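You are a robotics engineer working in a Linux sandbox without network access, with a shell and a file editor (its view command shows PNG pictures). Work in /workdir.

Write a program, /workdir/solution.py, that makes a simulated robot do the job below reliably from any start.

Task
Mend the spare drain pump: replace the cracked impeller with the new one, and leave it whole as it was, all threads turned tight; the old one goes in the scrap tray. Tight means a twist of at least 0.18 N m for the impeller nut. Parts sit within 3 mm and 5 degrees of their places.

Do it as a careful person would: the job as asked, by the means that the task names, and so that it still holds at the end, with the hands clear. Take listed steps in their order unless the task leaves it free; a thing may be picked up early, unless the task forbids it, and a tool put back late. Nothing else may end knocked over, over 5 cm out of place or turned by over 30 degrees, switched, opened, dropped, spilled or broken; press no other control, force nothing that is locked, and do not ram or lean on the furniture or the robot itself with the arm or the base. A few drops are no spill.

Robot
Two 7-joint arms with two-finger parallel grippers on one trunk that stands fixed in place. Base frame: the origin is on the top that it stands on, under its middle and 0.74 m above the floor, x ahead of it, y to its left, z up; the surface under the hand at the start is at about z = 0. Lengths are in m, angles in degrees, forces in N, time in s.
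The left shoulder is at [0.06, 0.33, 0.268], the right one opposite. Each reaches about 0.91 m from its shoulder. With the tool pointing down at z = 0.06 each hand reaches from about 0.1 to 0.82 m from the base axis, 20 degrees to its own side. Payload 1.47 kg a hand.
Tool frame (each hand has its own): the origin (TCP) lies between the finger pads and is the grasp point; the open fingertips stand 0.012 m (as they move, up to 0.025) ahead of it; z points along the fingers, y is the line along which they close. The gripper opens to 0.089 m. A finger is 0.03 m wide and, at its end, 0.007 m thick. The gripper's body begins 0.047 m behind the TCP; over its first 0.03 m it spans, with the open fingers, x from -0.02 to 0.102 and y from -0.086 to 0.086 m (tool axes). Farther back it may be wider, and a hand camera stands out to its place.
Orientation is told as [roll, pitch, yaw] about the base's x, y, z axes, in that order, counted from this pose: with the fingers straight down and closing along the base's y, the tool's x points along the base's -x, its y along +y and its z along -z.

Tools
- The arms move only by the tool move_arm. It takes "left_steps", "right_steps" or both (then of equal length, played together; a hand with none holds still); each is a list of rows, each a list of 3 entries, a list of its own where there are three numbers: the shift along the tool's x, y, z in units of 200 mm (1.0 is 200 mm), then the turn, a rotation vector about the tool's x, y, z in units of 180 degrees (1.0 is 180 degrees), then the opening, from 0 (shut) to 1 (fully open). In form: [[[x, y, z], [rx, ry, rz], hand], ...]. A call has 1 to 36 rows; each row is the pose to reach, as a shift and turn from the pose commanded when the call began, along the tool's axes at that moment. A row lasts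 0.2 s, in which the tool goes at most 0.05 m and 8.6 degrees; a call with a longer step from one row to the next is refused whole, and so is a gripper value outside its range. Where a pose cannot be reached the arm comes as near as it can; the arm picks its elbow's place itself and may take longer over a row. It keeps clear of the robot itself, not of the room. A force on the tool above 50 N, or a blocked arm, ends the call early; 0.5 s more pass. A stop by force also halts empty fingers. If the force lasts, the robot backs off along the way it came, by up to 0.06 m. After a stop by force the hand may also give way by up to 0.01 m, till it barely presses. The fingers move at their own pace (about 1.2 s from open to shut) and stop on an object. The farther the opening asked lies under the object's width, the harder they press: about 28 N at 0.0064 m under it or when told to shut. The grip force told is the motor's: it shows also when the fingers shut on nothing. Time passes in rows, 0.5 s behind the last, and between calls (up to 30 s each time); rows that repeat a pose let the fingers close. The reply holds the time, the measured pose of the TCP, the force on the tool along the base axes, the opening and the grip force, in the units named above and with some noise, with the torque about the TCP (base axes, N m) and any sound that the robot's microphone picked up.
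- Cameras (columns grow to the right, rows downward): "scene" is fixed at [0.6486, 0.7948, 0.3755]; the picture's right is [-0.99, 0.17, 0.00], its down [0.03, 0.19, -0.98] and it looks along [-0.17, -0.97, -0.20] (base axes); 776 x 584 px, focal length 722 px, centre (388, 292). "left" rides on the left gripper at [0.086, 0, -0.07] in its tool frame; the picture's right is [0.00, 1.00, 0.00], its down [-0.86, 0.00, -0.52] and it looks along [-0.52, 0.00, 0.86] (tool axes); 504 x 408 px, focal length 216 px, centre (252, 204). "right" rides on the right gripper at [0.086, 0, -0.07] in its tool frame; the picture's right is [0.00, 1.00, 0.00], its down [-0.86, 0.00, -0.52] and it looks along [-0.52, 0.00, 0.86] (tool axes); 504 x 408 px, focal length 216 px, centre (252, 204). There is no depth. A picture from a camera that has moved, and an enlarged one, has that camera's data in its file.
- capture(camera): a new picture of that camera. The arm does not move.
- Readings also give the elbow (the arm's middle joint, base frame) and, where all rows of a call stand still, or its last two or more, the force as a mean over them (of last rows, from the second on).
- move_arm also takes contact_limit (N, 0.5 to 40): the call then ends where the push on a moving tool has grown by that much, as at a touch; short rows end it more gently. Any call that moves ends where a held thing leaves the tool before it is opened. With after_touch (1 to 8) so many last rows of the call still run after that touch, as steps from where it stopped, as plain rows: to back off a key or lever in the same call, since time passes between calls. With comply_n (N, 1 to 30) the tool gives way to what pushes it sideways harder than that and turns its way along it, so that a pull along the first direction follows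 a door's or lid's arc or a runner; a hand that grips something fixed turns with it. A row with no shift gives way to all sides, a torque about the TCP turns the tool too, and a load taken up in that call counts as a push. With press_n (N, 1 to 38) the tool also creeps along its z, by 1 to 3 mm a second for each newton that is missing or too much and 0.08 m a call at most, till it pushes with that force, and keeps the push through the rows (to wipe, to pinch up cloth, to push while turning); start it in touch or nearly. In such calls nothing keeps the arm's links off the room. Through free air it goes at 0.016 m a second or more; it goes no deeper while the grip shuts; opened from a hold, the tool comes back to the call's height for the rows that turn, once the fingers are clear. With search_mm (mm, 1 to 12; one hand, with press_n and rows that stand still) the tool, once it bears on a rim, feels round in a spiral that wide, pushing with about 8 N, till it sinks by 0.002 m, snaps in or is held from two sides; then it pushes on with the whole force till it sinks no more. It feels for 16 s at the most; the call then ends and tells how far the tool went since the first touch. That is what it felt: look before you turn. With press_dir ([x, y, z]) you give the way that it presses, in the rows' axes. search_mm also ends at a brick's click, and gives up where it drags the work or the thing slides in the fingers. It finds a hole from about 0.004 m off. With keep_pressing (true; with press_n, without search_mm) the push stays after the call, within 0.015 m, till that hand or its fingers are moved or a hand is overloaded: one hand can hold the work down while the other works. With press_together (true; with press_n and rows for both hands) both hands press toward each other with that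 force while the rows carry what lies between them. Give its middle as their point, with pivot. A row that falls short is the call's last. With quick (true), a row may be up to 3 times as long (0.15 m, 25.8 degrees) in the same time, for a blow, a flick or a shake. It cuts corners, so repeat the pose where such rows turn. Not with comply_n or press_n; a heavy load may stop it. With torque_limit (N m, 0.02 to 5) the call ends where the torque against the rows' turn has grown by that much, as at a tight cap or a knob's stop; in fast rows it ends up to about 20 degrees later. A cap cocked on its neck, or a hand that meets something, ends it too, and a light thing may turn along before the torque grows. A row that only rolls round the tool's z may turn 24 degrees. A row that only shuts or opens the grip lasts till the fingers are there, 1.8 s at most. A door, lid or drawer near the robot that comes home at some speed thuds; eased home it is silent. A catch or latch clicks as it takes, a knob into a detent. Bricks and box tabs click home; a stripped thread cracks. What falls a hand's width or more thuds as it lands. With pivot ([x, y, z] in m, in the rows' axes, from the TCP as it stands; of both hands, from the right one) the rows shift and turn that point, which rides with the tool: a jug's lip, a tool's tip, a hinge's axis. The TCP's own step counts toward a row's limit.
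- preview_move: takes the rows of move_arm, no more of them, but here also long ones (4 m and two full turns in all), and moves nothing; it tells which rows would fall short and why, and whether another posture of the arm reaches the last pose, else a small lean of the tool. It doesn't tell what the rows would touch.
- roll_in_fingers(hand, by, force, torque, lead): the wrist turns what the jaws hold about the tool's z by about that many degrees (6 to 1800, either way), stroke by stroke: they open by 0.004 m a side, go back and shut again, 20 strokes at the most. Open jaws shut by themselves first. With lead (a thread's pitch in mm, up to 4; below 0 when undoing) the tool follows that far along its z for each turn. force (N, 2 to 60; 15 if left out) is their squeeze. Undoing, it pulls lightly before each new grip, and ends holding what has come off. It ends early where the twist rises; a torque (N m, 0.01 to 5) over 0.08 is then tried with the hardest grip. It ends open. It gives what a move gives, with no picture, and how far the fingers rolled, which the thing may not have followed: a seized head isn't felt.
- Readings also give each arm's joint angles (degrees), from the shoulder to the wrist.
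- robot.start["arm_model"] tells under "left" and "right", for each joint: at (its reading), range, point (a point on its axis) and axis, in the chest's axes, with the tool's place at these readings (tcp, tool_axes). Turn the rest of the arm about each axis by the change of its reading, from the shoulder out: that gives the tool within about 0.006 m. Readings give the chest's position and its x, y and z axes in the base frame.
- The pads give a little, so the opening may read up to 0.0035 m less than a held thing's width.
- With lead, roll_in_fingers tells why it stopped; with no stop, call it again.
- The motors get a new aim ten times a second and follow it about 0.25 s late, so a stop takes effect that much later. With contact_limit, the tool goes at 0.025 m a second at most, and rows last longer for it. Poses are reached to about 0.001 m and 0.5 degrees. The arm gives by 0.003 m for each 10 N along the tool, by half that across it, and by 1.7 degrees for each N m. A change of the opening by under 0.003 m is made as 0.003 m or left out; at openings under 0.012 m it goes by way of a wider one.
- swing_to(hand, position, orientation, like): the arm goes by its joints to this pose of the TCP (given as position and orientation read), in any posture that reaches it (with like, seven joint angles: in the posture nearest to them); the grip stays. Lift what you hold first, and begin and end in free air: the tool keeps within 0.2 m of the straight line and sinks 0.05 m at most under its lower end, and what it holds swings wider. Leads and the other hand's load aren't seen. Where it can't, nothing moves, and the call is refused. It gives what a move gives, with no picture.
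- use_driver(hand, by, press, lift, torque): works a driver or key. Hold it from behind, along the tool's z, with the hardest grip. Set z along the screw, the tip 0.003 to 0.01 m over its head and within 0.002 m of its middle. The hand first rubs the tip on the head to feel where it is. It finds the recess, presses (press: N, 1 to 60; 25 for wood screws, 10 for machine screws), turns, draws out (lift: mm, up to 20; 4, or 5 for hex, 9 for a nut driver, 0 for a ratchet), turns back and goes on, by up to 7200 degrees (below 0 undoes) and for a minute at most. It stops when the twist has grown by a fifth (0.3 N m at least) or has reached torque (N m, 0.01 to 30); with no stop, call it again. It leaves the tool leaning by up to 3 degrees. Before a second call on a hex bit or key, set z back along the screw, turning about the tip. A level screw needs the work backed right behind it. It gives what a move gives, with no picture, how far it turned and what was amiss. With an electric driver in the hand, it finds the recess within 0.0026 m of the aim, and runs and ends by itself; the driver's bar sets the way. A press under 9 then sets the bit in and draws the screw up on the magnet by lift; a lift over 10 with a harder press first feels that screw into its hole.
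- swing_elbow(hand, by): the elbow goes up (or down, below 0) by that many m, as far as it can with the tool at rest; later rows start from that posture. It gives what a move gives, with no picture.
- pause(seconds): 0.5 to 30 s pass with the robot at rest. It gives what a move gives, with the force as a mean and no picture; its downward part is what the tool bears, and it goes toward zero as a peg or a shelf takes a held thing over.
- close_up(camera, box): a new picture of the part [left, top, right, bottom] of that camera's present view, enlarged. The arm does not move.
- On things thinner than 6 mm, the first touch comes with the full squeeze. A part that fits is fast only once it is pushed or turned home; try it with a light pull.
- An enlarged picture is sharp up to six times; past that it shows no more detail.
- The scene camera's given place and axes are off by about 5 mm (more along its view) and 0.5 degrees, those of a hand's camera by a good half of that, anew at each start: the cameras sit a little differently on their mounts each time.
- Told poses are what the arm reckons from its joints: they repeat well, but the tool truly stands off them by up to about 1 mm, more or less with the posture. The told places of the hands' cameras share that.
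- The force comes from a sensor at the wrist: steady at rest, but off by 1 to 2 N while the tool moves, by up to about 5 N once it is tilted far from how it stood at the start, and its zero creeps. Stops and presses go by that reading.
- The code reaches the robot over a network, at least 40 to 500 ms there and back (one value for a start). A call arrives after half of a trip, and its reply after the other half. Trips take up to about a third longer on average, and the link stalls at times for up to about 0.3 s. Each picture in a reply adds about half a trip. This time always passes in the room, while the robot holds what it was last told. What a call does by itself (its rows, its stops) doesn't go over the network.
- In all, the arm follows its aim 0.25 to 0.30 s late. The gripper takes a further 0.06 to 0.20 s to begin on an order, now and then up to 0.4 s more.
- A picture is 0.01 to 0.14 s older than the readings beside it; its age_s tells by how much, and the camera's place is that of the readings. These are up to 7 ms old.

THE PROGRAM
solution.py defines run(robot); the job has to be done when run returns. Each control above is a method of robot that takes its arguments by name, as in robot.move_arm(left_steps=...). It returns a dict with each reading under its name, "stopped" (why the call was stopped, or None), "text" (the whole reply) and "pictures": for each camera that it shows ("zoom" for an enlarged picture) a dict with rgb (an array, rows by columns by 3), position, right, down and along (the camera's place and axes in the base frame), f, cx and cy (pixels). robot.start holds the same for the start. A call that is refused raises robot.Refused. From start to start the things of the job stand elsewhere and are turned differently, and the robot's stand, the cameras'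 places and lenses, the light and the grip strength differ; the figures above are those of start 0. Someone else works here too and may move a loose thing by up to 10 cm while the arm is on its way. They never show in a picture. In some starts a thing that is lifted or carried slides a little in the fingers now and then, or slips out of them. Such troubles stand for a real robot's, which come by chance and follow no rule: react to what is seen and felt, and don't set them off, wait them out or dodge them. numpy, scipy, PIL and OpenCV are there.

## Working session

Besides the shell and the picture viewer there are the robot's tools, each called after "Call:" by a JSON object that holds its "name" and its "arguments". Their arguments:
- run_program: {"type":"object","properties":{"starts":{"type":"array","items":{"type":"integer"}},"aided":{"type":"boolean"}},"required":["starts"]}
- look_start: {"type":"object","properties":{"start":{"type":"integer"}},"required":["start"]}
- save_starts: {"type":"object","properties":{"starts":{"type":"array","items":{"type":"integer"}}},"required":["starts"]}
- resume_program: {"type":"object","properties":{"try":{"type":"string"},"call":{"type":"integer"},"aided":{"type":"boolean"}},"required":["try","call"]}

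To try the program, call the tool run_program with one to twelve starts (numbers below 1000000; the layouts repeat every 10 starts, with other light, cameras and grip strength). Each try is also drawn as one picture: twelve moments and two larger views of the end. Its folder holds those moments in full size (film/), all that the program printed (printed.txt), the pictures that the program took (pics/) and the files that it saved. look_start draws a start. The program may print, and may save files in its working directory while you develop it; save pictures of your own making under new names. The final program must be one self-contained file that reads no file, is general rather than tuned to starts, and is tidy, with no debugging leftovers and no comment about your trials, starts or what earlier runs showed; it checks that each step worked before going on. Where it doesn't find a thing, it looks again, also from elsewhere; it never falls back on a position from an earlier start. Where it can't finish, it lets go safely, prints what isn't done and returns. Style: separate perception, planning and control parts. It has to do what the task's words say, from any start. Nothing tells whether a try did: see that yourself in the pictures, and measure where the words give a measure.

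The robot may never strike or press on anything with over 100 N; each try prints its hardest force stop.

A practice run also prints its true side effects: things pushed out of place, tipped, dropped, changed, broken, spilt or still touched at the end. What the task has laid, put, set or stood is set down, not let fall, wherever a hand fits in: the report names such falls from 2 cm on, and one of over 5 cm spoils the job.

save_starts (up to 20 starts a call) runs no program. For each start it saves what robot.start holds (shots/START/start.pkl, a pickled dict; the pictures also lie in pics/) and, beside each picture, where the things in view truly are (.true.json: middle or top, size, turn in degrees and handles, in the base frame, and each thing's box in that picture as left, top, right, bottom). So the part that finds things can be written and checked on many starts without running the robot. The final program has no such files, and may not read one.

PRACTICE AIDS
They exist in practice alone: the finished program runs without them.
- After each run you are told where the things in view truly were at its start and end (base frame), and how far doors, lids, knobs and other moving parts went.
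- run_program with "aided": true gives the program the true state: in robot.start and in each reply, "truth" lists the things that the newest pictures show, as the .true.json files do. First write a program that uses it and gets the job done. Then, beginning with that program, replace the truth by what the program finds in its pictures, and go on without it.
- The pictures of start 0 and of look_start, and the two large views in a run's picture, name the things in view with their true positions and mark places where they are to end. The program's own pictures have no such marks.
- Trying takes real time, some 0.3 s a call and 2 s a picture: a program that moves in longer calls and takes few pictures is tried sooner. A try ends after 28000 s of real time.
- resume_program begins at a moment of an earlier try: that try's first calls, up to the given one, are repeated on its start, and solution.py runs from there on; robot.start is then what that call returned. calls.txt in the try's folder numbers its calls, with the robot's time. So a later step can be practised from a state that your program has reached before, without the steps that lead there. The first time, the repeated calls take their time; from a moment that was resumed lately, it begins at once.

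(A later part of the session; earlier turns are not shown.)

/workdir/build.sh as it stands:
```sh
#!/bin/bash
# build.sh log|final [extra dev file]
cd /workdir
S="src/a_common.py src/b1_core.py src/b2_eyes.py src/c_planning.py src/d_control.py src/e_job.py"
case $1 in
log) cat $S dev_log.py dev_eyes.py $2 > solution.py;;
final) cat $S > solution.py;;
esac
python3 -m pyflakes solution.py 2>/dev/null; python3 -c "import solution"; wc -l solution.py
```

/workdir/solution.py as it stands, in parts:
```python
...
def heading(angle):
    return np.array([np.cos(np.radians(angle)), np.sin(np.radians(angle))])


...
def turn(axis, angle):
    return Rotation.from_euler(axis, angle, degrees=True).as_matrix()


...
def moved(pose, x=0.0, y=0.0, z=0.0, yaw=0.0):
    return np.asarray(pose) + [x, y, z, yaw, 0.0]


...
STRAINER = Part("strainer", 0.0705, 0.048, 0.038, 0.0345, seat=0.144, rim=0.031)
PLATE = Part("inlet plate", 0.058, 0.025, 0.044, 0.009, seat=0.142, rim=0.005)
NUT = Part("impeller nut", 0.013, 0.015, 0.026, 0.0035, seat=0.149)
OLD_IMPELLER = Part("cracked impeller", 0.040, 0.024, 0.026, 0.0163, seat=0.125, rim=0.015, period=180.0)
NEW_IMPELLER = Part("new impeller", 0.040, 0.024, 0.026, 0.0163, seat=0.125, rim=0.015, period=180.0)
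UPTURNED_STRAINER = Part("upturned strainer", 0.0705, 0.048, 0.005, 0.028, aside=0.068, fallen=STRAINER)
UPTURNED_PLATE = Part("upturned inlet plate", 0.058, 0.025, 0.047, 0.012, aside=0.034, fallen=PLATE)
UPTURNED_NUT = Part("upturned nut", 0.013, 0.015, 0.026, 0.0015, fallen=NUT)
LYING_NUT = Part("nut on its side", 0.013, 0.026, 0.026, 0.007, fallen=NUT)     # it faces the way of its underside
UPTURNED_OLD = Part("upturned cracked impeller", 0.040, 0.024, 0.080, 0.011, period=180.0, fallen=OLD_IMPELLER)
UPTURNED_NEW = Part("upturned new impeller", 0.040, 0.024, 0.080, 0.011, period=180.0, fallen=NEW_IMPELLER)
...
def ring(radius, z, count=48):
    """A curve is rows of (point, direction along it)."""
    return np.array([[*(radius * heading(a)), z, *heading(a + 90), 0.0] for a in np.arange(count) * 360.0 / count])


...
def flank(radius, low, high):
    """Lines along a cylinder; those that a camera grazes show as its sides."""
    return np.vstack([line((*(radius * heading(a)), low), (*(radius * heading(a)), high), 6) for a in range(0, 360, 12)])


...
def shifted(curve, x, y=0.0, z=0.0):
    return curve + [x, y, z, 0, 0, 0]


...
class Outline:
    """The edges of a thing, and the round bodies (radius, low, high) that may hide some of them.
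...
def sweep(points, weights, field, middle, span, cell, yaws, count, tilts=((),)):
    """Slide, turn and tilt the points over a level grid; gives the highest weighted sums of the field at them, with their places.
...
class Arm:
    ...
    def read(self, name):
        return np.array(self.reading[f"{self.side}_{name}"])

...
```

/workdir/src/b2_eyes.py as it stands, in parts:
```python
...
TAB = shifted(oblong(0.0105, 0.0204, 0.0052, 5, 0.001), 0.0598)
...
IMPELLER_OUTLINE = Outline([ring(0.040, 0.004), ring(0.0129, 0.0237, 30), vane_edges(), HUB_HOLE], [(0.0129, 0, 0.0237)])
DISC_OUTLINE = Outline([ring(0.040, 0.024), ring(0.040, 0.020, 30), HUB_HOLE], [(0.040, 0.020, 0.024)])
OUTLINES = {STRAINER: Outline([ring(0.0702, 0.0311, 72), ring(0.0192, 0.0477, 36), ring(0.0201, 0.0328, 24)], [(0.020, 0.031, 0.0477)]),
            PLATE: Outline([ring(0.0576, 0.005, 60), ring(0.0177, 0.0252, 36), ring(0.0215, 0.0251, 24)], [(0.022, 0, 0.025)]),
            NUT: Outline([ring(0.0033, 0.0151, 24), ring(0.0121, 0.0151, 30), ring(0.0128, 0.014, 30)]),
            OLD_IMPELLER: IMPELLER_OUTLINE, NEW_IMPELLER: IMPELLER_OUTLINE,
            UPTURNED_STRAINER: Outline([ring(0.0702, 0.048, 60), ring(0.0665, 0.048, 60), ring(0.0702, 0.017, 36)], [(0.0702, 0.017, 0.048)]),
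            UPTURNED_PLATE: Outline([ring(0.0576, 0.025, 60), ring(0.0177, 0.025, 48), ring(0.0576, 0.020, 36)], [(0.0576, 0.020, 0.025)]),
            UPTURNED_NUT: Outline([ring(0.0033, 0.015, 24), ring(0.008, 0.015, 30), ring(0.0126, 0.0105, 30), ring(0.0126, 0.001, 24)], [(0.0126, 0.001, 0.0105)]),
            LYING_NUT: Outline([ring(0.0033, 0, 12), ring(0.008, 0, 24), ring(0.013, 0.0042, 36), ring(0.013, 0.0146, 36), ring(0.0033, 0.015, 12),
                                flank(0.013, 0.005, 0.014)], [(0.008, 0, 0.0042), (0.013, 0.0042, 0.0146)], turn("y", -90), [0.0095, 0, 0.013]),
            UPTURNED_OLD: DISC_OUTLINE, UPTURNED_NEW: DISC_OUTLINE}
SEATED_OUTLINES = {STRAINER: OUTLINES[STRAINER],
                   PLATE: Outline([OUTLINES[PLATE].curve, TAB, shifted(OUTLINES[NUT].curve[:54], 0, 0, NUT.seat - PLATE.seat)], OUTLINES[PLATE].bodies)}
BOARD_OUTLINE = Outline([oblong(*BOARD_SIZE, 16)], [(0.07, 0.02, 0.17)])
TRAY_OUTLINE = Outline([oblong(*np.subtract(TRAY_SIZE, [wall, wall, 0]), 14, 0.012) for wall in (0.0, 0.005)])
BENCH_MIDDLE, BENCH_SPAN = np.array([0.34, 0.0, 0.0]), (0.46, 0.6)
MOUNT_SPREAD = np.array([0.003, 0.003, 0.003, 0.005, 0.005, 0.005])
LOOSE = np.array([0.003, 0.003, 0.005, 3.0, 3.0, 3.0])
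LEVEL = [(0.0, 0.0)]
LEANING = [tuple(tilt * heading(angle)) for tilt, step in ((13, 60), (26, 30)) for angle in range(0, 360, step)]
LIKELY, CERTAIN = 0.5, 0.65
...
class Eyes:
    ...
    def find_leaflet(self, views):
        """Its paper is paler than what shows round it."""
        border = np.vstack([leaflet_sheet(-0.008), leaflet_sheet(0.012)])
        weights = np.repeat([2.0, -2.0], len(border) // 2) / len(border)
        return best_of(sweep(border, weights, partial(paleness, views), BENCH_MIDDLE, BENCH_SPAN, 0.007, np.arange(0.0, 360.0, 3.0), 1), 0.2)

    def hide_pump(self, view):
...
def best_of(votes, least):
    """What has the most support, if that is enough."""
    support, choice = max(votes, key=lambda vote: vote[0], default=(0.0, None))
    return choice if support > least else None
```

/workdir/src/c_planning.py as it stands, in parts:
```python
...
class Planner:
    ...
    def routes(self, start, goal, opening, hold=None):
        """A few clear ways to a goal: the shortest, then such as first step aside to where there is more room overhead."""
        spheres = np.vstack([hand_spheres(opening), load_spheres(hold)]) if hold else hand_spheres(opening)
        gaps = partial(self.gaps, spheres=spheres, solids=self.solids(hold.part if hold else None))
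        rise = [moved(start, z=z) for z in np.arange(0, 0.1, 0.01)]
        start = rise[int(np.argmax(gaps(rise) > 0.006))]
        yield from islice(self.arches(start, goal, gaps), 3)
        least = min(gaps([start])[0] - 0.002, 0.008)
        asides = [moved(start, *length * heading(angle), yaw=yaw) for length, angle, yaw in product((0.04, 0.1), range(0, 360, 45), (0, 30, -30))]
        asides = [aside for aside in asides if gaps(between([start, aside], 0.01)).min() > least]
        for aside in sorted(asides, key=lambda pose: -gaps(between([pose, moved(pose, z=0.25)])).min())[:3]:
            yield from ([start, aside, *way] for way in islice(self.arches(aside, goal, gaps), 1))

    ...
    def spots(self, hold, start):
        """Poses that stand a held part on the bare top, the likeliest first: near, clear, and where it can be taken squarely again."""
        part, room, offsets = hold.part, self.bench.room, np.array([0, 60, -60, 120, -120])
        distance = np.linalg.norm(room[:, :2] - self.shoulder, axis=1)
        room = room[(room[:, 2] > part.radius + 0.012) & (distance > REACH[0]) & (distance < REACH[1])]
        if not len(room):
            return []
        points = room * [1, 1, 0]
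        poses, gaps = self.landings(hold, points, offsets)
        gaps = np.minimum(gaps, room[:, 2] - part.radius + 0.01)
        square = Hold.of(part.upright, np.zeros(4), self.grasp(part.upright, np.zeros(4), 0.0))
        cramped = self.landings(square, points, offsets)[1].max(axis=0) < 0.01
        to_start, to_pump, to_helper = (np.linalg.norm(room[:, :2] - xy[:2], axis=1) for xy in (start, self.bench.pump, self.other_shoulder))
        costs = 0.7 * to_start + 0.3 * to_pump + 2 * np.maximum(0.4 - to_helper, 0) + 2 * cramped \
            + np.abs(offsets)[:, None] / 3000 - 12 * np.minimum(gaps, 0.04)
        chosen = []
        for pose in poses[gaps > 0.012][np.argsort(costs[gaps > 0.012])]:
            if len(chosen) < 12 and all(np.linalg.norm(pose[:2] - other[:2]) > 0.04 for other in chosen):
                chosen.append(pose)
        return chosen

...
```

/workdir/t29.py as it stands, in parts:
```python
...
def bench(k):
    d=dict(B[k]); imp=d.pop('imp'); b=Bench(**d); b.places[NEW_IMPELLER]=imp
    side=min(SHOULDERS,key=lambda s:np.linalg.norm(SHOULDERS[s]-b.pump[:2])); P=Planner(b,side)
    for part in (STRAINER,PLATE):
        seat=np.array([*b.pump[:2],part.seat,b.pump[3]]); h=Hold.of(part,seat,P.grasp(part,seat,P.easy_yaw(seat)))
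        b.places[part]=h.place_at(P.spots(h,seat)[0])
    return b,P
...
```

```bash
cd /workdir; cp solution.py /tmp/before.py
python3 - <<'EOF'
def sub(path, old, new):
    s = open(path).read()
    assert s.count(old) == 1, (path, old, s.count(old))
    open(path, "w").write(s.replace(old, new))

p = "src/b2_eyes.py"
s = open(p).read()
a = s.index("OUTLINES = {STRAINER: Outline(")
b = s.index("BOARD_OUTLINE = ")
new = '''OUTLINES = {
    STRAINER: Outline([ring(0.0702, 0.0311, 72), ring(0.0192, 0.0477, 36), ring(0.0201, 0.0328, 24)], [(0.020, 0.031, 0.0477)]),
    PLATE: Outline([ring(0.0576, 0.005, 60), ring(0.0177, 0.0252, 36), ring(0.0215, 0.0251, 24)], [(0.022, 0, 0.025)]),
    NUT: Outline([ring(0.0033, 0.0151, 24), ring(0.0121, 0.0151, 30), ring(0.0128, 0.014, 30)]),
    OLD_IMPELLER: IMPELLER_OUTLINE,
    NEW_IMPELLER: IMPELLER_OUTLINE,
    UPTURNED_STRAINER: Outline([ring(0.0702, 0.048, 60), ring(0.0665, 0.048, 60), ring(0.0702, 0.017, 36)], [(0.0702, 0.017, 0.048)]),
    UPTURNED_PLATE: Outline([ring(0.0576, 0.025, 60), ring(0.0177, 0.025, 48), ring(0.0576, 0.020, 36)], [(0.0576, 0.020, 0.025)]),
    UPTURNED_NUT: Outline([ring(0.0033, 0.015, 24), ring(0.008, 0.015, 30), ring(0.0126, 0.0105, 30), ring(0.0126, 0.001, 24)],
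                          [(0.0126, 0.001, 0.0105)]),
    LYING_NUT: Outline([ring(0.0033, 0, 12), ring(0.008, 0, 24), ring(0.013, 0.0042, 36), ring(0.013, 0.0146, 36),
                        ring(0.0033, 0.015, 12), flank(0.013, 0.005, 0.014)],
                       [(0.008, 0, 0.0042), (0.013, 0.0042, 0.0146)], turn("y", -90), [0.0095, 0, 0.013]),
    UPTURNED_OLD: DISC_OUTLINE,
    UPTURNED_NEW: DISC_OUTLINE}
SEATED_OUTLINES = {
    STRAINER: OUTLINES[STRAINER],
    PLATE: Outline([OUTLINES[PLATE].curve, TAB, shifted(OUTLINES[NUT].curve[:54], 0, 0, NUT.seat - PLATE.seat)], OUTLINES[PLATE].bodies)}
'''
open(p, "w").write(s[:a] + new + s[b:])
sub(p, "        return best_of(sweep(border, weights, partial(paleness, views), BENCH_MIDDLE, BENCH_SPAN, 0.007, np.arange(0.0, 360.0, 3.0), 1), 0.2)",
       "        return best_of(sweep(border, weights, partial(paleness, views), BENCH_MIDDLE, BENCH_SPAN,\n                             0.007, np.arange(0.0, 360.0, 3.0), 1), 0.2)")
p = "src/c_planning.py"
sub(p, "        asides = [moved(start, *length * heading(angle), yaw=yaw) for length, angle, yaw in product((0.04, 0.1), range(0, 360, 45), (0, 30, -30))]",
       "        asides = [moved(start, *length * heading(angle), yaw=yaw)\n                  for length, angle, yaw in product((0.04, 0.1), range(0, 360, 45), (0, 30, -30))]")
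sub(p, "        to_start, to_pump, to_helper = (np.linalg.norm(room[:, :2] - xy[:2], axis=1) for xy in (start, self.bench.pump, self.other_shoulder))",
       "        to_start, to_pump, to_helper = (np.linalg.norm(room[:, :2] - xy[:2], axis=1)\n                                        for xy in (start, self.bench.pump, self.other_shoulder))")
EOF
./build.sh final
python3 - <<'EOF'
import ast
print("same AST:", ast.dump(ast.parse(open('/tmp/before.py').read())) == ast.dump(ast.parse(open('/workdir/solution.py').read())))
EOF
awk 'length>140 {print FILENAME": "FNR": "length}' solution.py
grep -n -i -E "open\(|truth|pickle|\.save|imwrite|start [0-9]|trial" solution.py
rm -rf keep/src_final; cp -r src keep/src_final; cp solution.py keep/solution_final.py; md5sum solution.py
```

```text
1866 solution.py
same AST: True
98a6e2c83f9e4991b7473fa01d0d41de  solution.py
```

Call:
{"name": "run_program", "arguments": {"starts": [140,141,142,143,144,145,146,147,148,149,150,151], "aided": false}}

```text
start 140: the program ran to its end; ended at 484 s after 230 calls; force stops 0; side effects: none; picture: runs/041_start140/film.png
truly, at the start (base frame, m): new impeller middle [0.531, 0.046, 0.012], turned -113.0 degrees; inlet plate middle [0.424, -0.13, 0.155], turned 90.0 degrees; pump strainer middle [0.42, -0.13, 0.168], turned 90.0 degrees; scrap tray inside top [0.374, 0.104, 0.004], turned 99.0 degrees; drain pump leaflet middle [0.177, 0.009, 0.133], turned 90.0 degrees; scrap tray middle [0.374, 0.104, 0.014], turned 99.0 degrees
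truly, at the end (base frame, m): new impeller middle [0.42, -0.13, 0.137], turned -90.0 degrees; inlet plate middle [0.424, -0.13, 0.155], turned 90.0 degrees; pump strainer middle [0.42, -0.13, 0.168], turned 90.0 degrees; cracked impeller middle [0.373, 0.104, 0.016], turned 114.0 degrees; scrap tray inside top [0.374, 0.104, 0.004], turned 99.0 degrees; drain pump leaflet middle [0.177, 0.009, 0.133], turned 90.0 degrees; small green t-shirt middle [0.374, 0.634, 0.002], its own corners (two of the hem, then the upper outer ends) [[0.624, 0.497, 0.002], [0.584, 0.828, 0.002], [0.229, 0.871, 0.003], [0.291, 0.37, 0.003]], the middle of its top edge [0.173, 0.609, 0.002], 100% lying open
Trouble: the fingers missed the impeller nut.
The pump is mended.

start 141: the program ran to its end; ended at 461 s after 260 calls; force stops 1, the hardest at 50 N; side effects: none; picture: runs/041_start141/film.png
truly, at the start (base frame, m): new impeller middle [0.05, -0.121, 0.012], turned -70.0 degrees; inlet plate middle [0.126, 0.08, 0.155], turned -90.0 degrees; pump strainer middle [0.13, 0.08, 0.168], turned -90.0 degrees; scrap tray inside top [0.23, -0.119, 0.004], turned -82.0 degrees; drain pump leaflet middle [0.452, -0.12, 0.133], turned -97.0 degrees; scrap tray middle [0.23, -0.119, 0.014], turned -82.0 degrees
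truly, at the end (base frame, m): inlet plate middle [0.126, 0.08, 0.155], turned -90.0 degrees; pump strainer middle [0.13, 0.08, 0.168], turned -90.0 degrees; cracked impeller middle [0.229, -0.119, 0.016], turned -46.0 degrees; scrap tray inside top [0.23, -0.119, 0.004], turned -82.0 degrees; scrap tray middle [0.23, -0.119, 0.014], turned -82.0 degrees
The pump is mended.

start 142: the program ran to its end; ended at 472 s after 247 calls; force stops 0; side effects: none; picture: runs/041_start142/film.png
truly, at the start (base frame, m): new impeller middle [0.001, -0.127, 0.012], turned -135.0 degrees; pump strainer middle [0.13, 0.08, 0.168], turned -90.0 degrees; scrap tray inside top [0.175, -0.158, 0.004], turned -114.0 degrees; drain pump leaflet middle [0.452, -0.016, 0.133], turned -86.0 degrees
truly, at the end (base frame, m): new impeller middle [0.13, 0.08, 0.137], turned 90.0 degrees; impeller nut middle [0.13, 0.08, 0.157], turned 35.0 degrees; pump strainer middle [0.13, 0.08, 0.168], turned -92.0 degrees; cracked impeller middle [0.175, -0.158, 0.016], turned -61.0 degrees; scrap tray inside top [0.175, -0.158, 0.004], turned -114.0 degrees
The pump is mended.

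start 143: the program ran to its end; ended at 540 s after 269 calls; force stops 0; side effects: none; picture: runs/041_start143/film.png
truly, at the start (base frame, m): new impeller middle [0.046, -0.228, 0.012], turned 91.0 degrees; pump strainer middle [0.13, 0.08, 0.168], turned -90.0 degrees; scrap tray inside top [0.201, -0.1, 0.004], turned -89.0 degrees; drain pump leaflet middle [0.438, -0.05, 0.133], turned -101.0 degrees; scrap tray middle [0.201, -0.1, 0.014], turned -89.0 degrees
truly, at the end (base frame, m): new impeller middle [0.13, 0.081, 0.137], turned -90.0 degrees; inlet plate middle [0.126, 0.08, 0.155], turned -89.0 degrees; pump strainer middle [0.13, 0.08, 0.168], turned -87.0 degrees; cracked impeller middle [0.201, -0.1, 0.016], turned -57.0 degrees; scrap tray inside top [0.201, -0.1, 0.004], turned -89.0 degrees; scrap tray middle [0.201, -0.1, 0.014], turned -89.0 degrees
The pump is mended.

start 144: the program ran to its end; ended at 505 s after 237 calls; force stops 0; side effects: none; picture: runs/041_start144/film.png
truly, at the start (base frame, m): new impeller middle [0.003, -0.203, 0.012], turned 77.0 degrees; inlet plate middle [0.126, 0.03, 0.155], turned -90.0 degrees; pump strainer middle [0.13, 0.03, 0.168], turned -90.0 degrees; scrap tray inside top [0.205, -0.215, 0.004], turned -105.0 degrees; drain pump leaflet middle [0.433, -0.209, 0.133], turned -85.0 degrees; scrap tray middle [0.205, -0.215, 0.014], turned -105.0 degrees
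truly, at the end (base frame, m): inlet plate middle [0.125, 0.03, 0.155], turned -90.0 degrees; pump strainer middle [0.13, 0.03, 0.168], turned -93.0 degrees; cracked impeller middle [0.204, -0.216, 0.016], turned 64.0 degrees; scrap tray inside top [0.205, -0.215, 0.004], turned -105.0 degrees
Trouble: the strainer slipped from the fingers.
The pump is mended.

start 145: the program ran to its end; ended at 489 s after 244 calls; force stops 0; side effects: none; picture: runs/041_start145/film.png
truly, at the start (base frame, m): new impeller middle [0.0, -0.17, 0.012], turned 152.0 degrees; pump strainer middle [0.13, 0.08, 0.168], turned -90.0 degrees; scrap tray inside top [0.192, -0.151, 0.004], turned -102.0 degrees; drain pump leaflet middle [0.424, -0.006, 0.133], turned -83.0 degrees; scrap tray middle [0.192, -0.151, 0.014], turned -102.0 degrees
truly, at the end (base frame, m): new impeller middle [0.13, 0.08, 0.137], turned -90.0 degrees; pump strainer middle [0.13, 0.08, 0.168], turned -90.0 degrees; cracked impeller middle [0.19, -0.151, 0.016], turned -58.0 degrees; scrap tray inside top [0.192, -0.151, 0.004], turned -102.0 degrees; drain pump leaflet middle [0.424, -0.006, 0.133], turned -83.0 degrees
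The pump is mended.

start 146: the program ran to its end; ended at 514 s after 245 calls; force stops 0; side effects: none; picture: runs/041_start146/film.png
truly, at the start (base frame, m): new impeller middle [0.012, -0.179, 0.012], turned 174.0 degrees; inlet plate middle [0.126, 0.08, 0.155], turned -90.0 degrees; pump strainer middle [0.13, 0.08, 0.168], turned -90.0 degrees; scrap tray inside top [0.178, -0.15, 0.004], turned -123.0 degrees; drain pump leaflet middle [0.436, -0.176, 0.133], turned -99.0 degrees
truly, at the end (base frame, m): new impeller middle [0.13, 0.08, 0.137], turned 89.0 degrees; inlet plate middle [0.126, 0.079, 0.155], turned -90.0 degrees; impeller nut middle [0.13, 0.08, 0.157], turned 19.0 degrees; pump strainer middle [0.13, 0.08, 0.168], turned -92.0 degrees; cracked impeller middle [0.178, -0.149, 0.016], turned -61.0 degrees; scrap tray inside top [0.178, -0.15, 0.004], turned -123.0 degrees
Trouble: the strainer slipped from the fingers.
The pump is mended.

start 147: the program ran to its end; ended at 445 s after 246 calls; force stops 0; side effects: none; picture: runs/041_start147/film.png
truly, at the start (base frame, m): new impeller middle [0.071, -0.195, 0.012], turned -12.0 degrees; pump strainer middle [0.13, 0.08, 0.168], turned -90.0 degrees; scrap tray inside top [0.205, -0.183, 0.004], turned -87.0 degrees; drain pump leaflet middle [0.438, -0.146, 0.133], turned -80.0 degrees
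truly, at the end (base frame, m): new impeller middle [0.13, 0.08, 0.137], turned 90.0 degrees; pump strainer middle [0.13, 0.08, 0.168], turned -91.0 degrees; cracked impeller middle [0.205, -0.183, 0.016], turned -60.0 degrees; scrap tray inside top [0.205, -0.183, 0.004], turned -87.0 degrees
Trouble: the new impeller slipped from the fingers.
The pump is mended.

start 148: the program ran to its end; ended at 574 s after 277 calls; force stops 0; side effects: none; picture: runs/041_start148/film.png
truly, at the start (base frame, m): new impeller middle [0.08, -0.2, 0.012], turned -50.0 degrees; pump strainer middle [0.13, 0.03, 0.168], turned -90.0 degrees; scrap tray inside top [0.257, -0.187, 0.004], turned -121.0 degrees; drain pump leaflet middle [0.476, -0.176, 0.133], turned -93.0 degrees; scrap tray middle [0.257, -0.187, 0.014], turned -121.0 degrees
truly, at the end (base frame, m): pump strainer middle [0.13, 0.03, 0.168], turned -88.0 degrees; cracked impeller middle [0.256, -0.187, 0.016], turned -81.0 degrees; scrap tray inside top [0.257, -0.187, 0.004], turned -121.0 degrees
Trouble: the new impeller does not go in.
Trouble: the strainer slipped from the fingers.
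The pump is mended.

start 149: the program ran to its end; ended at 511 s after 252 calls; force stops 0; side effects: none; picture: runs/041_start149/film.png
truly, at the start (base frame, m): new impeller middle [0.002, -0.141, 0.012], turned 121.0 degrees; pump strainer middle [0.13, 0.08, 0.168], turned -90.0 degrees; scrap tray inside top [0.16, -0.189, 0.004], turned -97.0 degrees; drain pump leaflet middle [0.409, -0.08, 0.133], turned -98.0 degrees
truly, at the end (base frame, m): new impeller middle [0.13, 0.081, 0.137], turned -90.0 degrees; pump strainer middle [0.13, 0.08, 0.168], turned -90.0 degrees; cracked impeller middle [0.159, -0.189, 0.016], turned 30.0 degrees; scrap tray inside top [0.16, -0.189, 0.004], turned -97.0 degrees; drain pump leaflet middle [0.409, -0.08, 0.133], turned -98.0 degrees
The pump is mended.

start 150: the program ran to its end; ended at 413 s after 218 calls; force stops 0; side effects: none; picture: runs/041_start150/film.png
truly, at the start (base frame, m): new impeller middle [0.531, 0.046, 0.012], turned -113.0 degrees; inlet plate middle [0.424, -0.13, 0.155], turned 90.0 degrees; pump strainer middle [0.42, -0.13, 0.168], turned 90.0 degrees; scrap tray inside top [0.374, 0.104, 0.004], turned 99.0 degrees; drain pump leaflet middle [0.177, 0.009, 0.133], turned 90.0 degrees; scrap tray middle [0.374, 0.104, 0.014], turned 99.0 degrees
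truly, at the end (base frame, m): new impeller middle [0.42, -0.131, 0.137], turned -90.0 degrees; inlet plate middle [0.424, -0.13, 0.155], turned 91.0 degrees; pump strainer middle [0.42, -0.13, 0.168], turned 90.0 degrees; cracked impeller middle [0.373, 0.103, 0.016], turned 104.0 degrees; scrap tray inside top [0.374, 0.104, 0.004], turned 99.0 degrees; drain pump leaflet middle [0.177, 0.009, 0.133], turned 90.0 degrees
The pump is mended.

start 151: the program ran to its end; ended at 478 s after 255 calls; force stops 0; side effects: none; picture: runs/041_start151/film.png
truly, at the start (base frame, m): new impeller middle [0.05, -0.121, 0.012], turned -70.0 degrees; pump strainer middle [0.13, 0.08, 0.168], turned -90.0 degrees; scrap tray inside top [0.23, -0.119, 0.004], turned -82.0 degrees; drain pump leaflet middle [0.452, -0.12, 0.133], turned -97.0 degrees
truly, at the end (base frame, m): new impeller middle [0.13, 0.08, 0.137], turned -90.0 degrees; impeller nut middle [0.13, 0.08, 0.157], turned 35.0 degrees; pump strainer middle [0.13, 0.08, 0.168], turned -91.0 degrees; cracked impeller middle [0.23, -0.119, 0.016], turned -54.0 degrees; scrap tray inside top [0.23, -0.119, 0.004], turned -82.0 degrees; scrap tray middle [0.23, -0.119, 0.014], turned -82.0 degrees
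The pump is mended.
```

View /workdir/runs/041_start148/film.png

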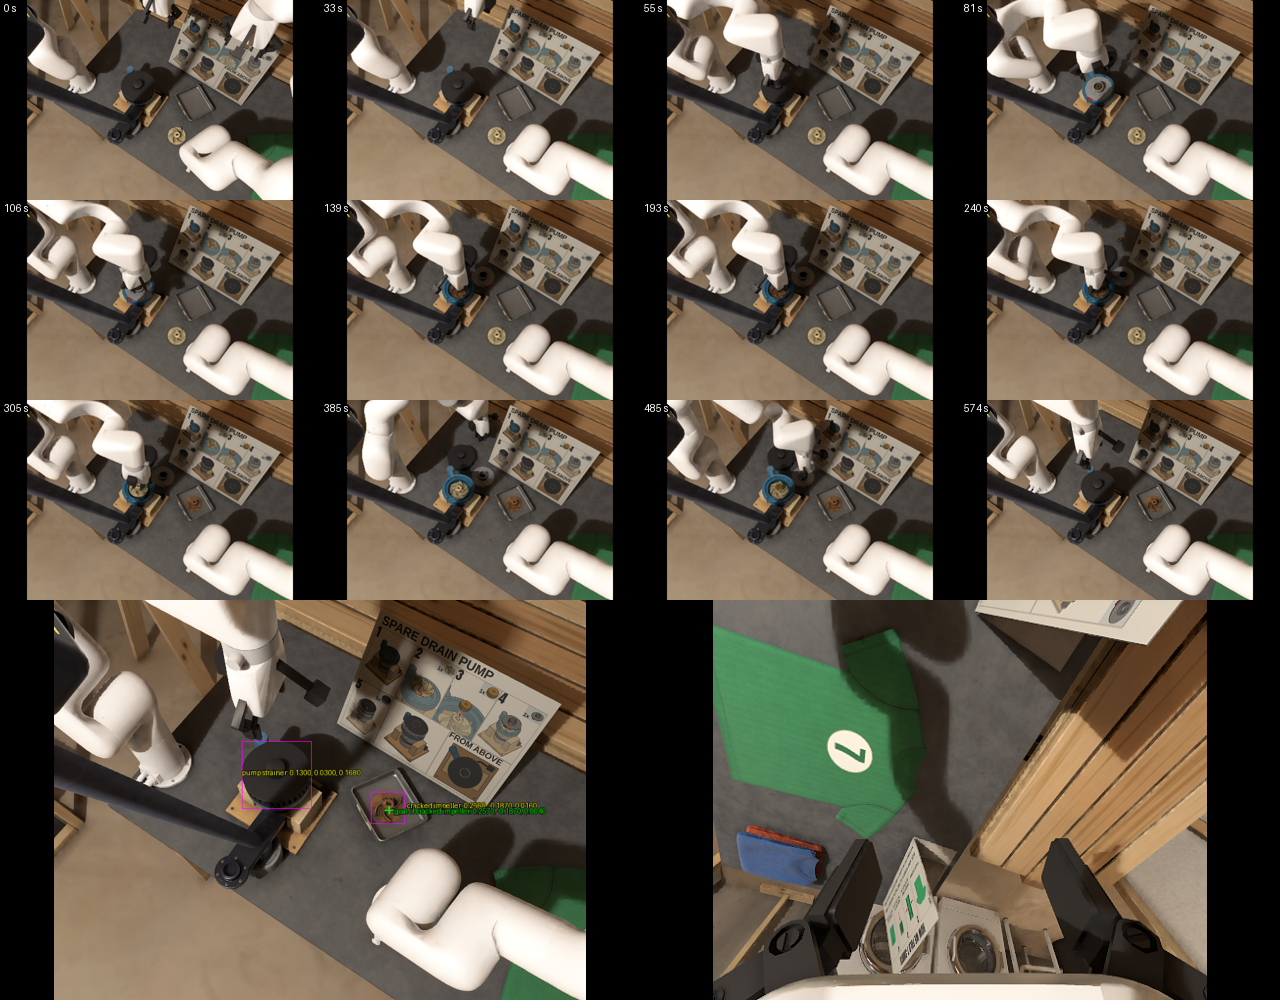

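View /workdir/runs/041_start141/film.png

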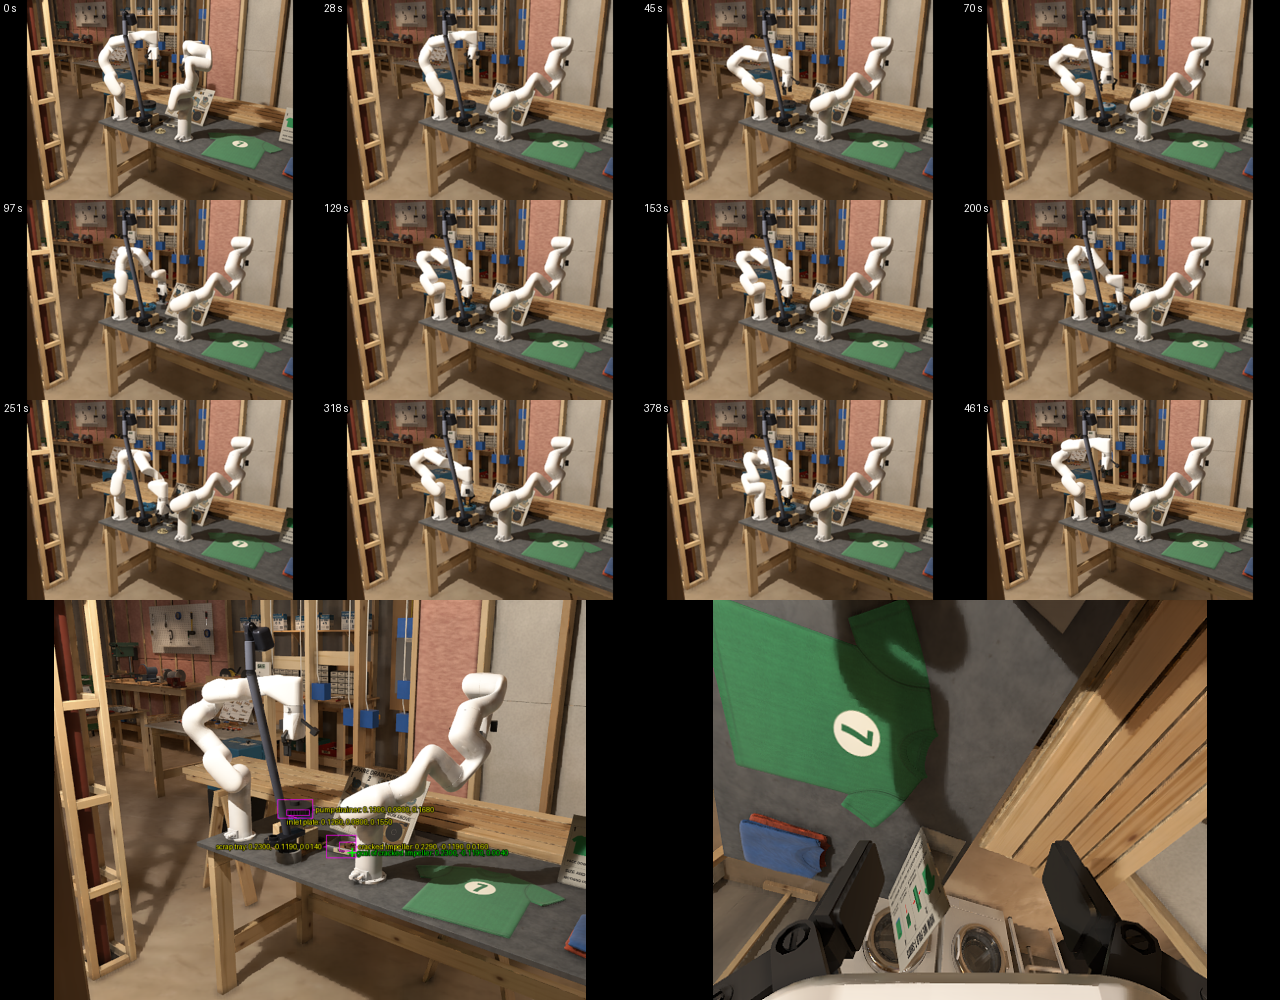

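```bash
cd /workdir; ls runs/041_start141 runs/041_start141/pics | head -100; head -5 runs/041_start141/calls.txt | cut -c1-300; grep -n -i -E "force|stop" runs/041_start141/calls.txt | cut -c1-260 | head -40
```

```text
runs/041_start141:
calls.txt
film
film.png
pics
printed.txt
solution.py

runs/041_start141/pics:
000_left.json
000_left.png
000_right.json
000_right.png
000_scene.json
000_scene.png
001_left.json
001_left.png
003_left.json
003_left.png
006_left.json
006_left.png
008_left.json
008_left.png
009_right.json
009_right.png
012_right.json
012_right.png
014_right.json
014_right.png
017_right.json
017_right.png
022_zoom.json
022_zoom.png
026_zoom.json
026_zoom.png
030_zoom.json
030_zoom.png
035_zoom.json
035_zoom.png
040_zoom.json
040_zoom.png
047_zoom.json
047_zoom.png
051_zoom.json
051_zoom.png
060_zoom.json
060_zoom.png
063_zoom.json
063_zoom.png
068_zoom.json
068_zoom.png
072_zoom.json
072_zoom.png
076_zoom.json
076_zoom.png
083_zoom.json
083_zoom.png
087_zoom.json
087_zoom.png
094_zoom.json
094_zoom.png
129_zoom.json
129_zoom.png
133_zoom.json
133_zoom.png
140_zoom.json
140_zoom.png
147_zoom.json
147_zoom.png
150_left.json
150_left.png
153_zoom.json
153_zoom.png
158_left.json
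158_left.png
159_zoom.json
159_zoom.png
162_zoom.json
162_zoom.png
169_zoom.json
169_zoom.png
172_zoom.json
172_zoom.png
179_zoom.json
179_zoom.png
185_zoom.json
185_zoom.png
188_zoom.json
188_zoom.png
192_zoom.json
192_zoom.png
195_zoom.json
195_zoom.png
205_zoom.json
205_zoom.png
208_zoom.json
208_zoom.png
214_zoom.json
214_zoom.png
219_zoom.json
1 0.1 s capture
2 2.7 s swing_to
3 2.8 s capture
4 5.3 s swing_to
5 5.4 s capture
```

```bash
cd /workdir; cat > chk41.py <<'EOF'
import glob, os, re, sys
from PIL import Image, ImageDraw
def sheet(starts, name, n=16):
    W,H=150,122
    im=Image.new("RGB",(W*8,H*2*len(starts)))
    d=ImageDraw.Draw(im)
    for r,s in enumerate(starts):
        fs=sorted(glob.glob(f"runs/041_start{s}/pics/*.png"))[-n:]
        for k,f in enumerate(fs):
            x,y=(k%8)*W,(2*r+k//8)*H
            im.paste(Image.open(f).convert("RGB").resize((W,H),Image.LANCZOS),(x,y))
            d.text((x+2,y+2),f"{s}:{os.path.basename(f)[:3]}",fill=(255,255,0))
    im.save(name)
sheet([140,141,142,143],"/tmp/c41a.png"); sheet([144,145,146,147],"/tmp/c41b.png"); sheet([148,149,150,151],"/tmp/c41c.png")
EOF
python3 chk41.py; cat runs/041_start141/calls.txt | tr '\n' ';' | cut -c1-9000
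```

```text
1 0.1 s capture;2 2.7 s swing_to;3 2.8 s capture;4 5.3 s swing_to;5 5.4 s capture;6 8.0 s swing_to;7 8.0 s capture;8 8.2 s capture;9 10.7 s swing_to;10 10.8 s capture;11 13.4 s swing_to;12 13.5 s capture;13 16.1 s swing_to;14 16.1 s capture;15 27.8 s swing_to;16 27.9 s preview_move;17 30.9 s move_arm;18 30.9 s close_up;19 31.1 s preview_move;20 33.1 s move_arm;21 33.1 s close_up;22 33.3 s preview_move;23 34.9 s move_arm;24 36.1 s swing_elbow;25 36.1 s close_up;26 36.2 s preview_move;27 38.3 s move_arm;28 39.7 s swing_elbow;29 39.7 s close_up;30 40.3 s preview_move;31 45.3 s move_arm;32 46.3 s swing_elbow;33 46.4 s close_up;34 48.7 s move_arm;35 50.5 s move_arm;36 52.2 s move_arm;37 53.8 s move_arm;38 54.6 s move_arm;39 54.7 s close_up;40 55.4 s preview_move;41 59.1 s move_arm;42 59.1 s close_up;43 60.2 s move_arm;44 62.1 s move_arm;45 64.1 s move_arm;46 64.2 s preview_move;47 68.6 s move_arm;48 70.0 s swing_elbow;49 70.1 s close_up;50 70.2 s preview_move;51 72.3 s move_arm;52 72.3 s close_up;53 72.4 s preview_move;54 74.1 s move_arm;55 75.2 s swing_elbow;56 75.3 s close_up;57 75.4 s preview_move;58 77.4 s move_arm;59 78.6 s swing_elbow;60 78.7 s close_up;61 79.2 s preview_move;62 83.2 s move_arm;63 83.3 s close_up;64 85.0 s move_arm;65 86.9 s move_arm;66 89.0 s move_arm;67 90.7 s move_arm;68 91.5 s move_arm;69 91.5 s close_up;70 92.6 s preview_move;71 97.0 s move_arm;72 97.1 s close_up;73 98.0 s move_arm;74 99.9 s move_arm;75 101.5 s move_arm;76 101.8 s preview_move;77 106.8 s move_arm;78 106.9 s close_up;79 109.6 s move_arm;80 111.4 s move_arm;81 113.0 s move_arm;82 115.0 s move_arm;83 121.1 s move_arm;84 124.1 s move_arm;85 129.1 s move_arm;86 132.2 s move_arm;87 137.2 s move_arm;88 140.2 s move_arm;89 145.0 s move_arm;90 148.1 s move_arm;91 153.1 s move_arm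;92 156.1 s move_arm;93 161.4 s move_arm;94 164.4 s move_arm;95 169.4 s move_arm;96 172.4 s move_arm;97 177.7 s move_arm;98 180.7 s move_arm;99 186.4 s move_arm;100 189.4 s move_arm;101 191.0 s move_arm;102 192.4 s move_arm;103 193.2 s move_arm;104 193.3 s close_up;105 195.5 s preview_move;106 200.2 s move_arm;107 200.2 s close_up;108 201.1 s move_arm;109 203.0 s move_arm;110 204.6 s move_arm;111 204.7 s preview_move;112 207.9 s move_arm;113 209.0 s swing_elbow;114 209.0 s close_up;115 211.1 s move_arm;116 212.9 s move_arm;117 214.3 s move_arm;118 215.9 s move_arm;119 216.7 s move_arm;120 216.8 s close_up;121 217.1 s preview_move;122 219.5 s move_arm;123 219.6 s capture;124 219.9 s preview_move;125 221.7 s move_arm;126 221.8 s close_up;127 222.9 s move_arm;128 224.9 s move_arm;129 226.6 s move_arm;130 226.7 s capture;131 227.6 s close_up;132 228.4 s preview_move;133 231.3 s move_arm;134 231.3 s close_up;135 233.3 s move_arm;136 235.2 s move_arm;137 236.6 s move_arm;138 238.0 s move_arm;139 238.8 s move_arm;140 238.9 s close_up;141 240.3 s preview_move;142 241.9 s move_arm;143 242.0 s close_up;144 243.3 s move_arm;145 245.3 s move_arm;146 246.9 s move_arm;147 247.2 s preview_move;148 251.2 s move_arm;149 251.3 s close_up;150 253.3 s move_arm;151 255.3 s move_arm;152 256.7 s move_arm;153 258.1 s move_arm;154 258.9 s move_arm;155 259.0 s close_up;156 259.2 s preview_move;157 262.0 s move_arm;158 262.1 s close_up;159 263.1 s move_arm;160 267.2 s move_arm;161 267.2 s close_up;162 269.5 s move_arm;163 270.7 s move_arm;164 270.7 s close_up;165 274.0 s move_arm;166 274.9 s move_arm;167 276.1 s move_arm;168 277.5 s move_arm;169 278.9 s move_arm;170 279.7 s move_arm;171 280.5 s move_arm;172 282.1 s move_arm;173 282.2 s close_up;174 283.0 s preview_move;175 288.0 s move_arm;176 288.1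 s close_up;177 290.2 s move_arm;178 292.0 s move_arm;179 293.4 s move_arm;180 295.0 s move_arm;181 295.9 s move_arm;182 295.9 s close_up;183 296.1 s preview_move;184 300.3 s move_arm;185 301.7 s swing_elbow;186 301.7 s close_up;187 302.7 s move_arm;188 304.8 s move_arm;189 312.0 s move_arm;190 312.8 s move_arm;191 317.9 s move_arm;192 319.1 s move_arm;193 320.3 s move_arm;194 321.5 s move_arm;195 324.8 s move_arm;196 327.9 s move_arm;197 333.1 s move_arm;198 336.1 s move_arm;199 341.4 s move_arm;200 344.4 s move_arm;201 349.7 s move_arm;202 352.7 s move_arm;203 357.5 s move_arm;204 360.9 s move_arm;205 366.4 s move_arm;206 369.4 s move_arm;207 374.7 s move_arm;208 377.7 s move_arm;209 382.7 s move_arm;210 385.8 s move_arm;211 387.0 s move_arm;212 389.0 s move_arm;213 389.1 s close_up;214 389.4 s preview_move;215 396.2 s move_arm;216 396.2 s close_up;217 397.0 s capture;218 397.6 s close_up;219 399.9 s close_up;220 400.4 s preview_move;221 402.1 s move_arm;222 402.1 s close_up;223 404.4 s move_arm;224 406.2 s move_arm;225 408.2 s move_arm;226 409.6 s move_arm;227 410.5 s move_arm;228 410.5 s close_up;229 410.7 s preview_move;230 414.9 s move_arm;231 415.0 s close_up;232 415.9 s move_arm;233 420.4 s move_arm;234 421.8 s move_arm;235 422.6 s move_arm;236 424.4 s move_arm;237 424.5 s close_up;238 424.9 s preview_move;239 430.5 s move_arm;240 431.7 s swing_elbow;241 431.8 s close_up;242 434.1 s move_arm;243 435.9 s move_arm;244 437.4 s move_arm;245 438.8 s move_arm;246 439.6 s move_arm;247 439.7 s close_up;248 439.8 s preview_move;249 443.3 s move_arm;250 443.4 s close_up;251 444.3 s move_arm;252 449.8 s move_arm;253 451.8 s move_arm;254 453.8 s move_arm;255 454.7 s move_arm;256 455.5 s move_arm;257 456.3 s move_arm;258 458.3 s move_arm;259 458.4 s close_up;260 460.6 s move_arm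;
```

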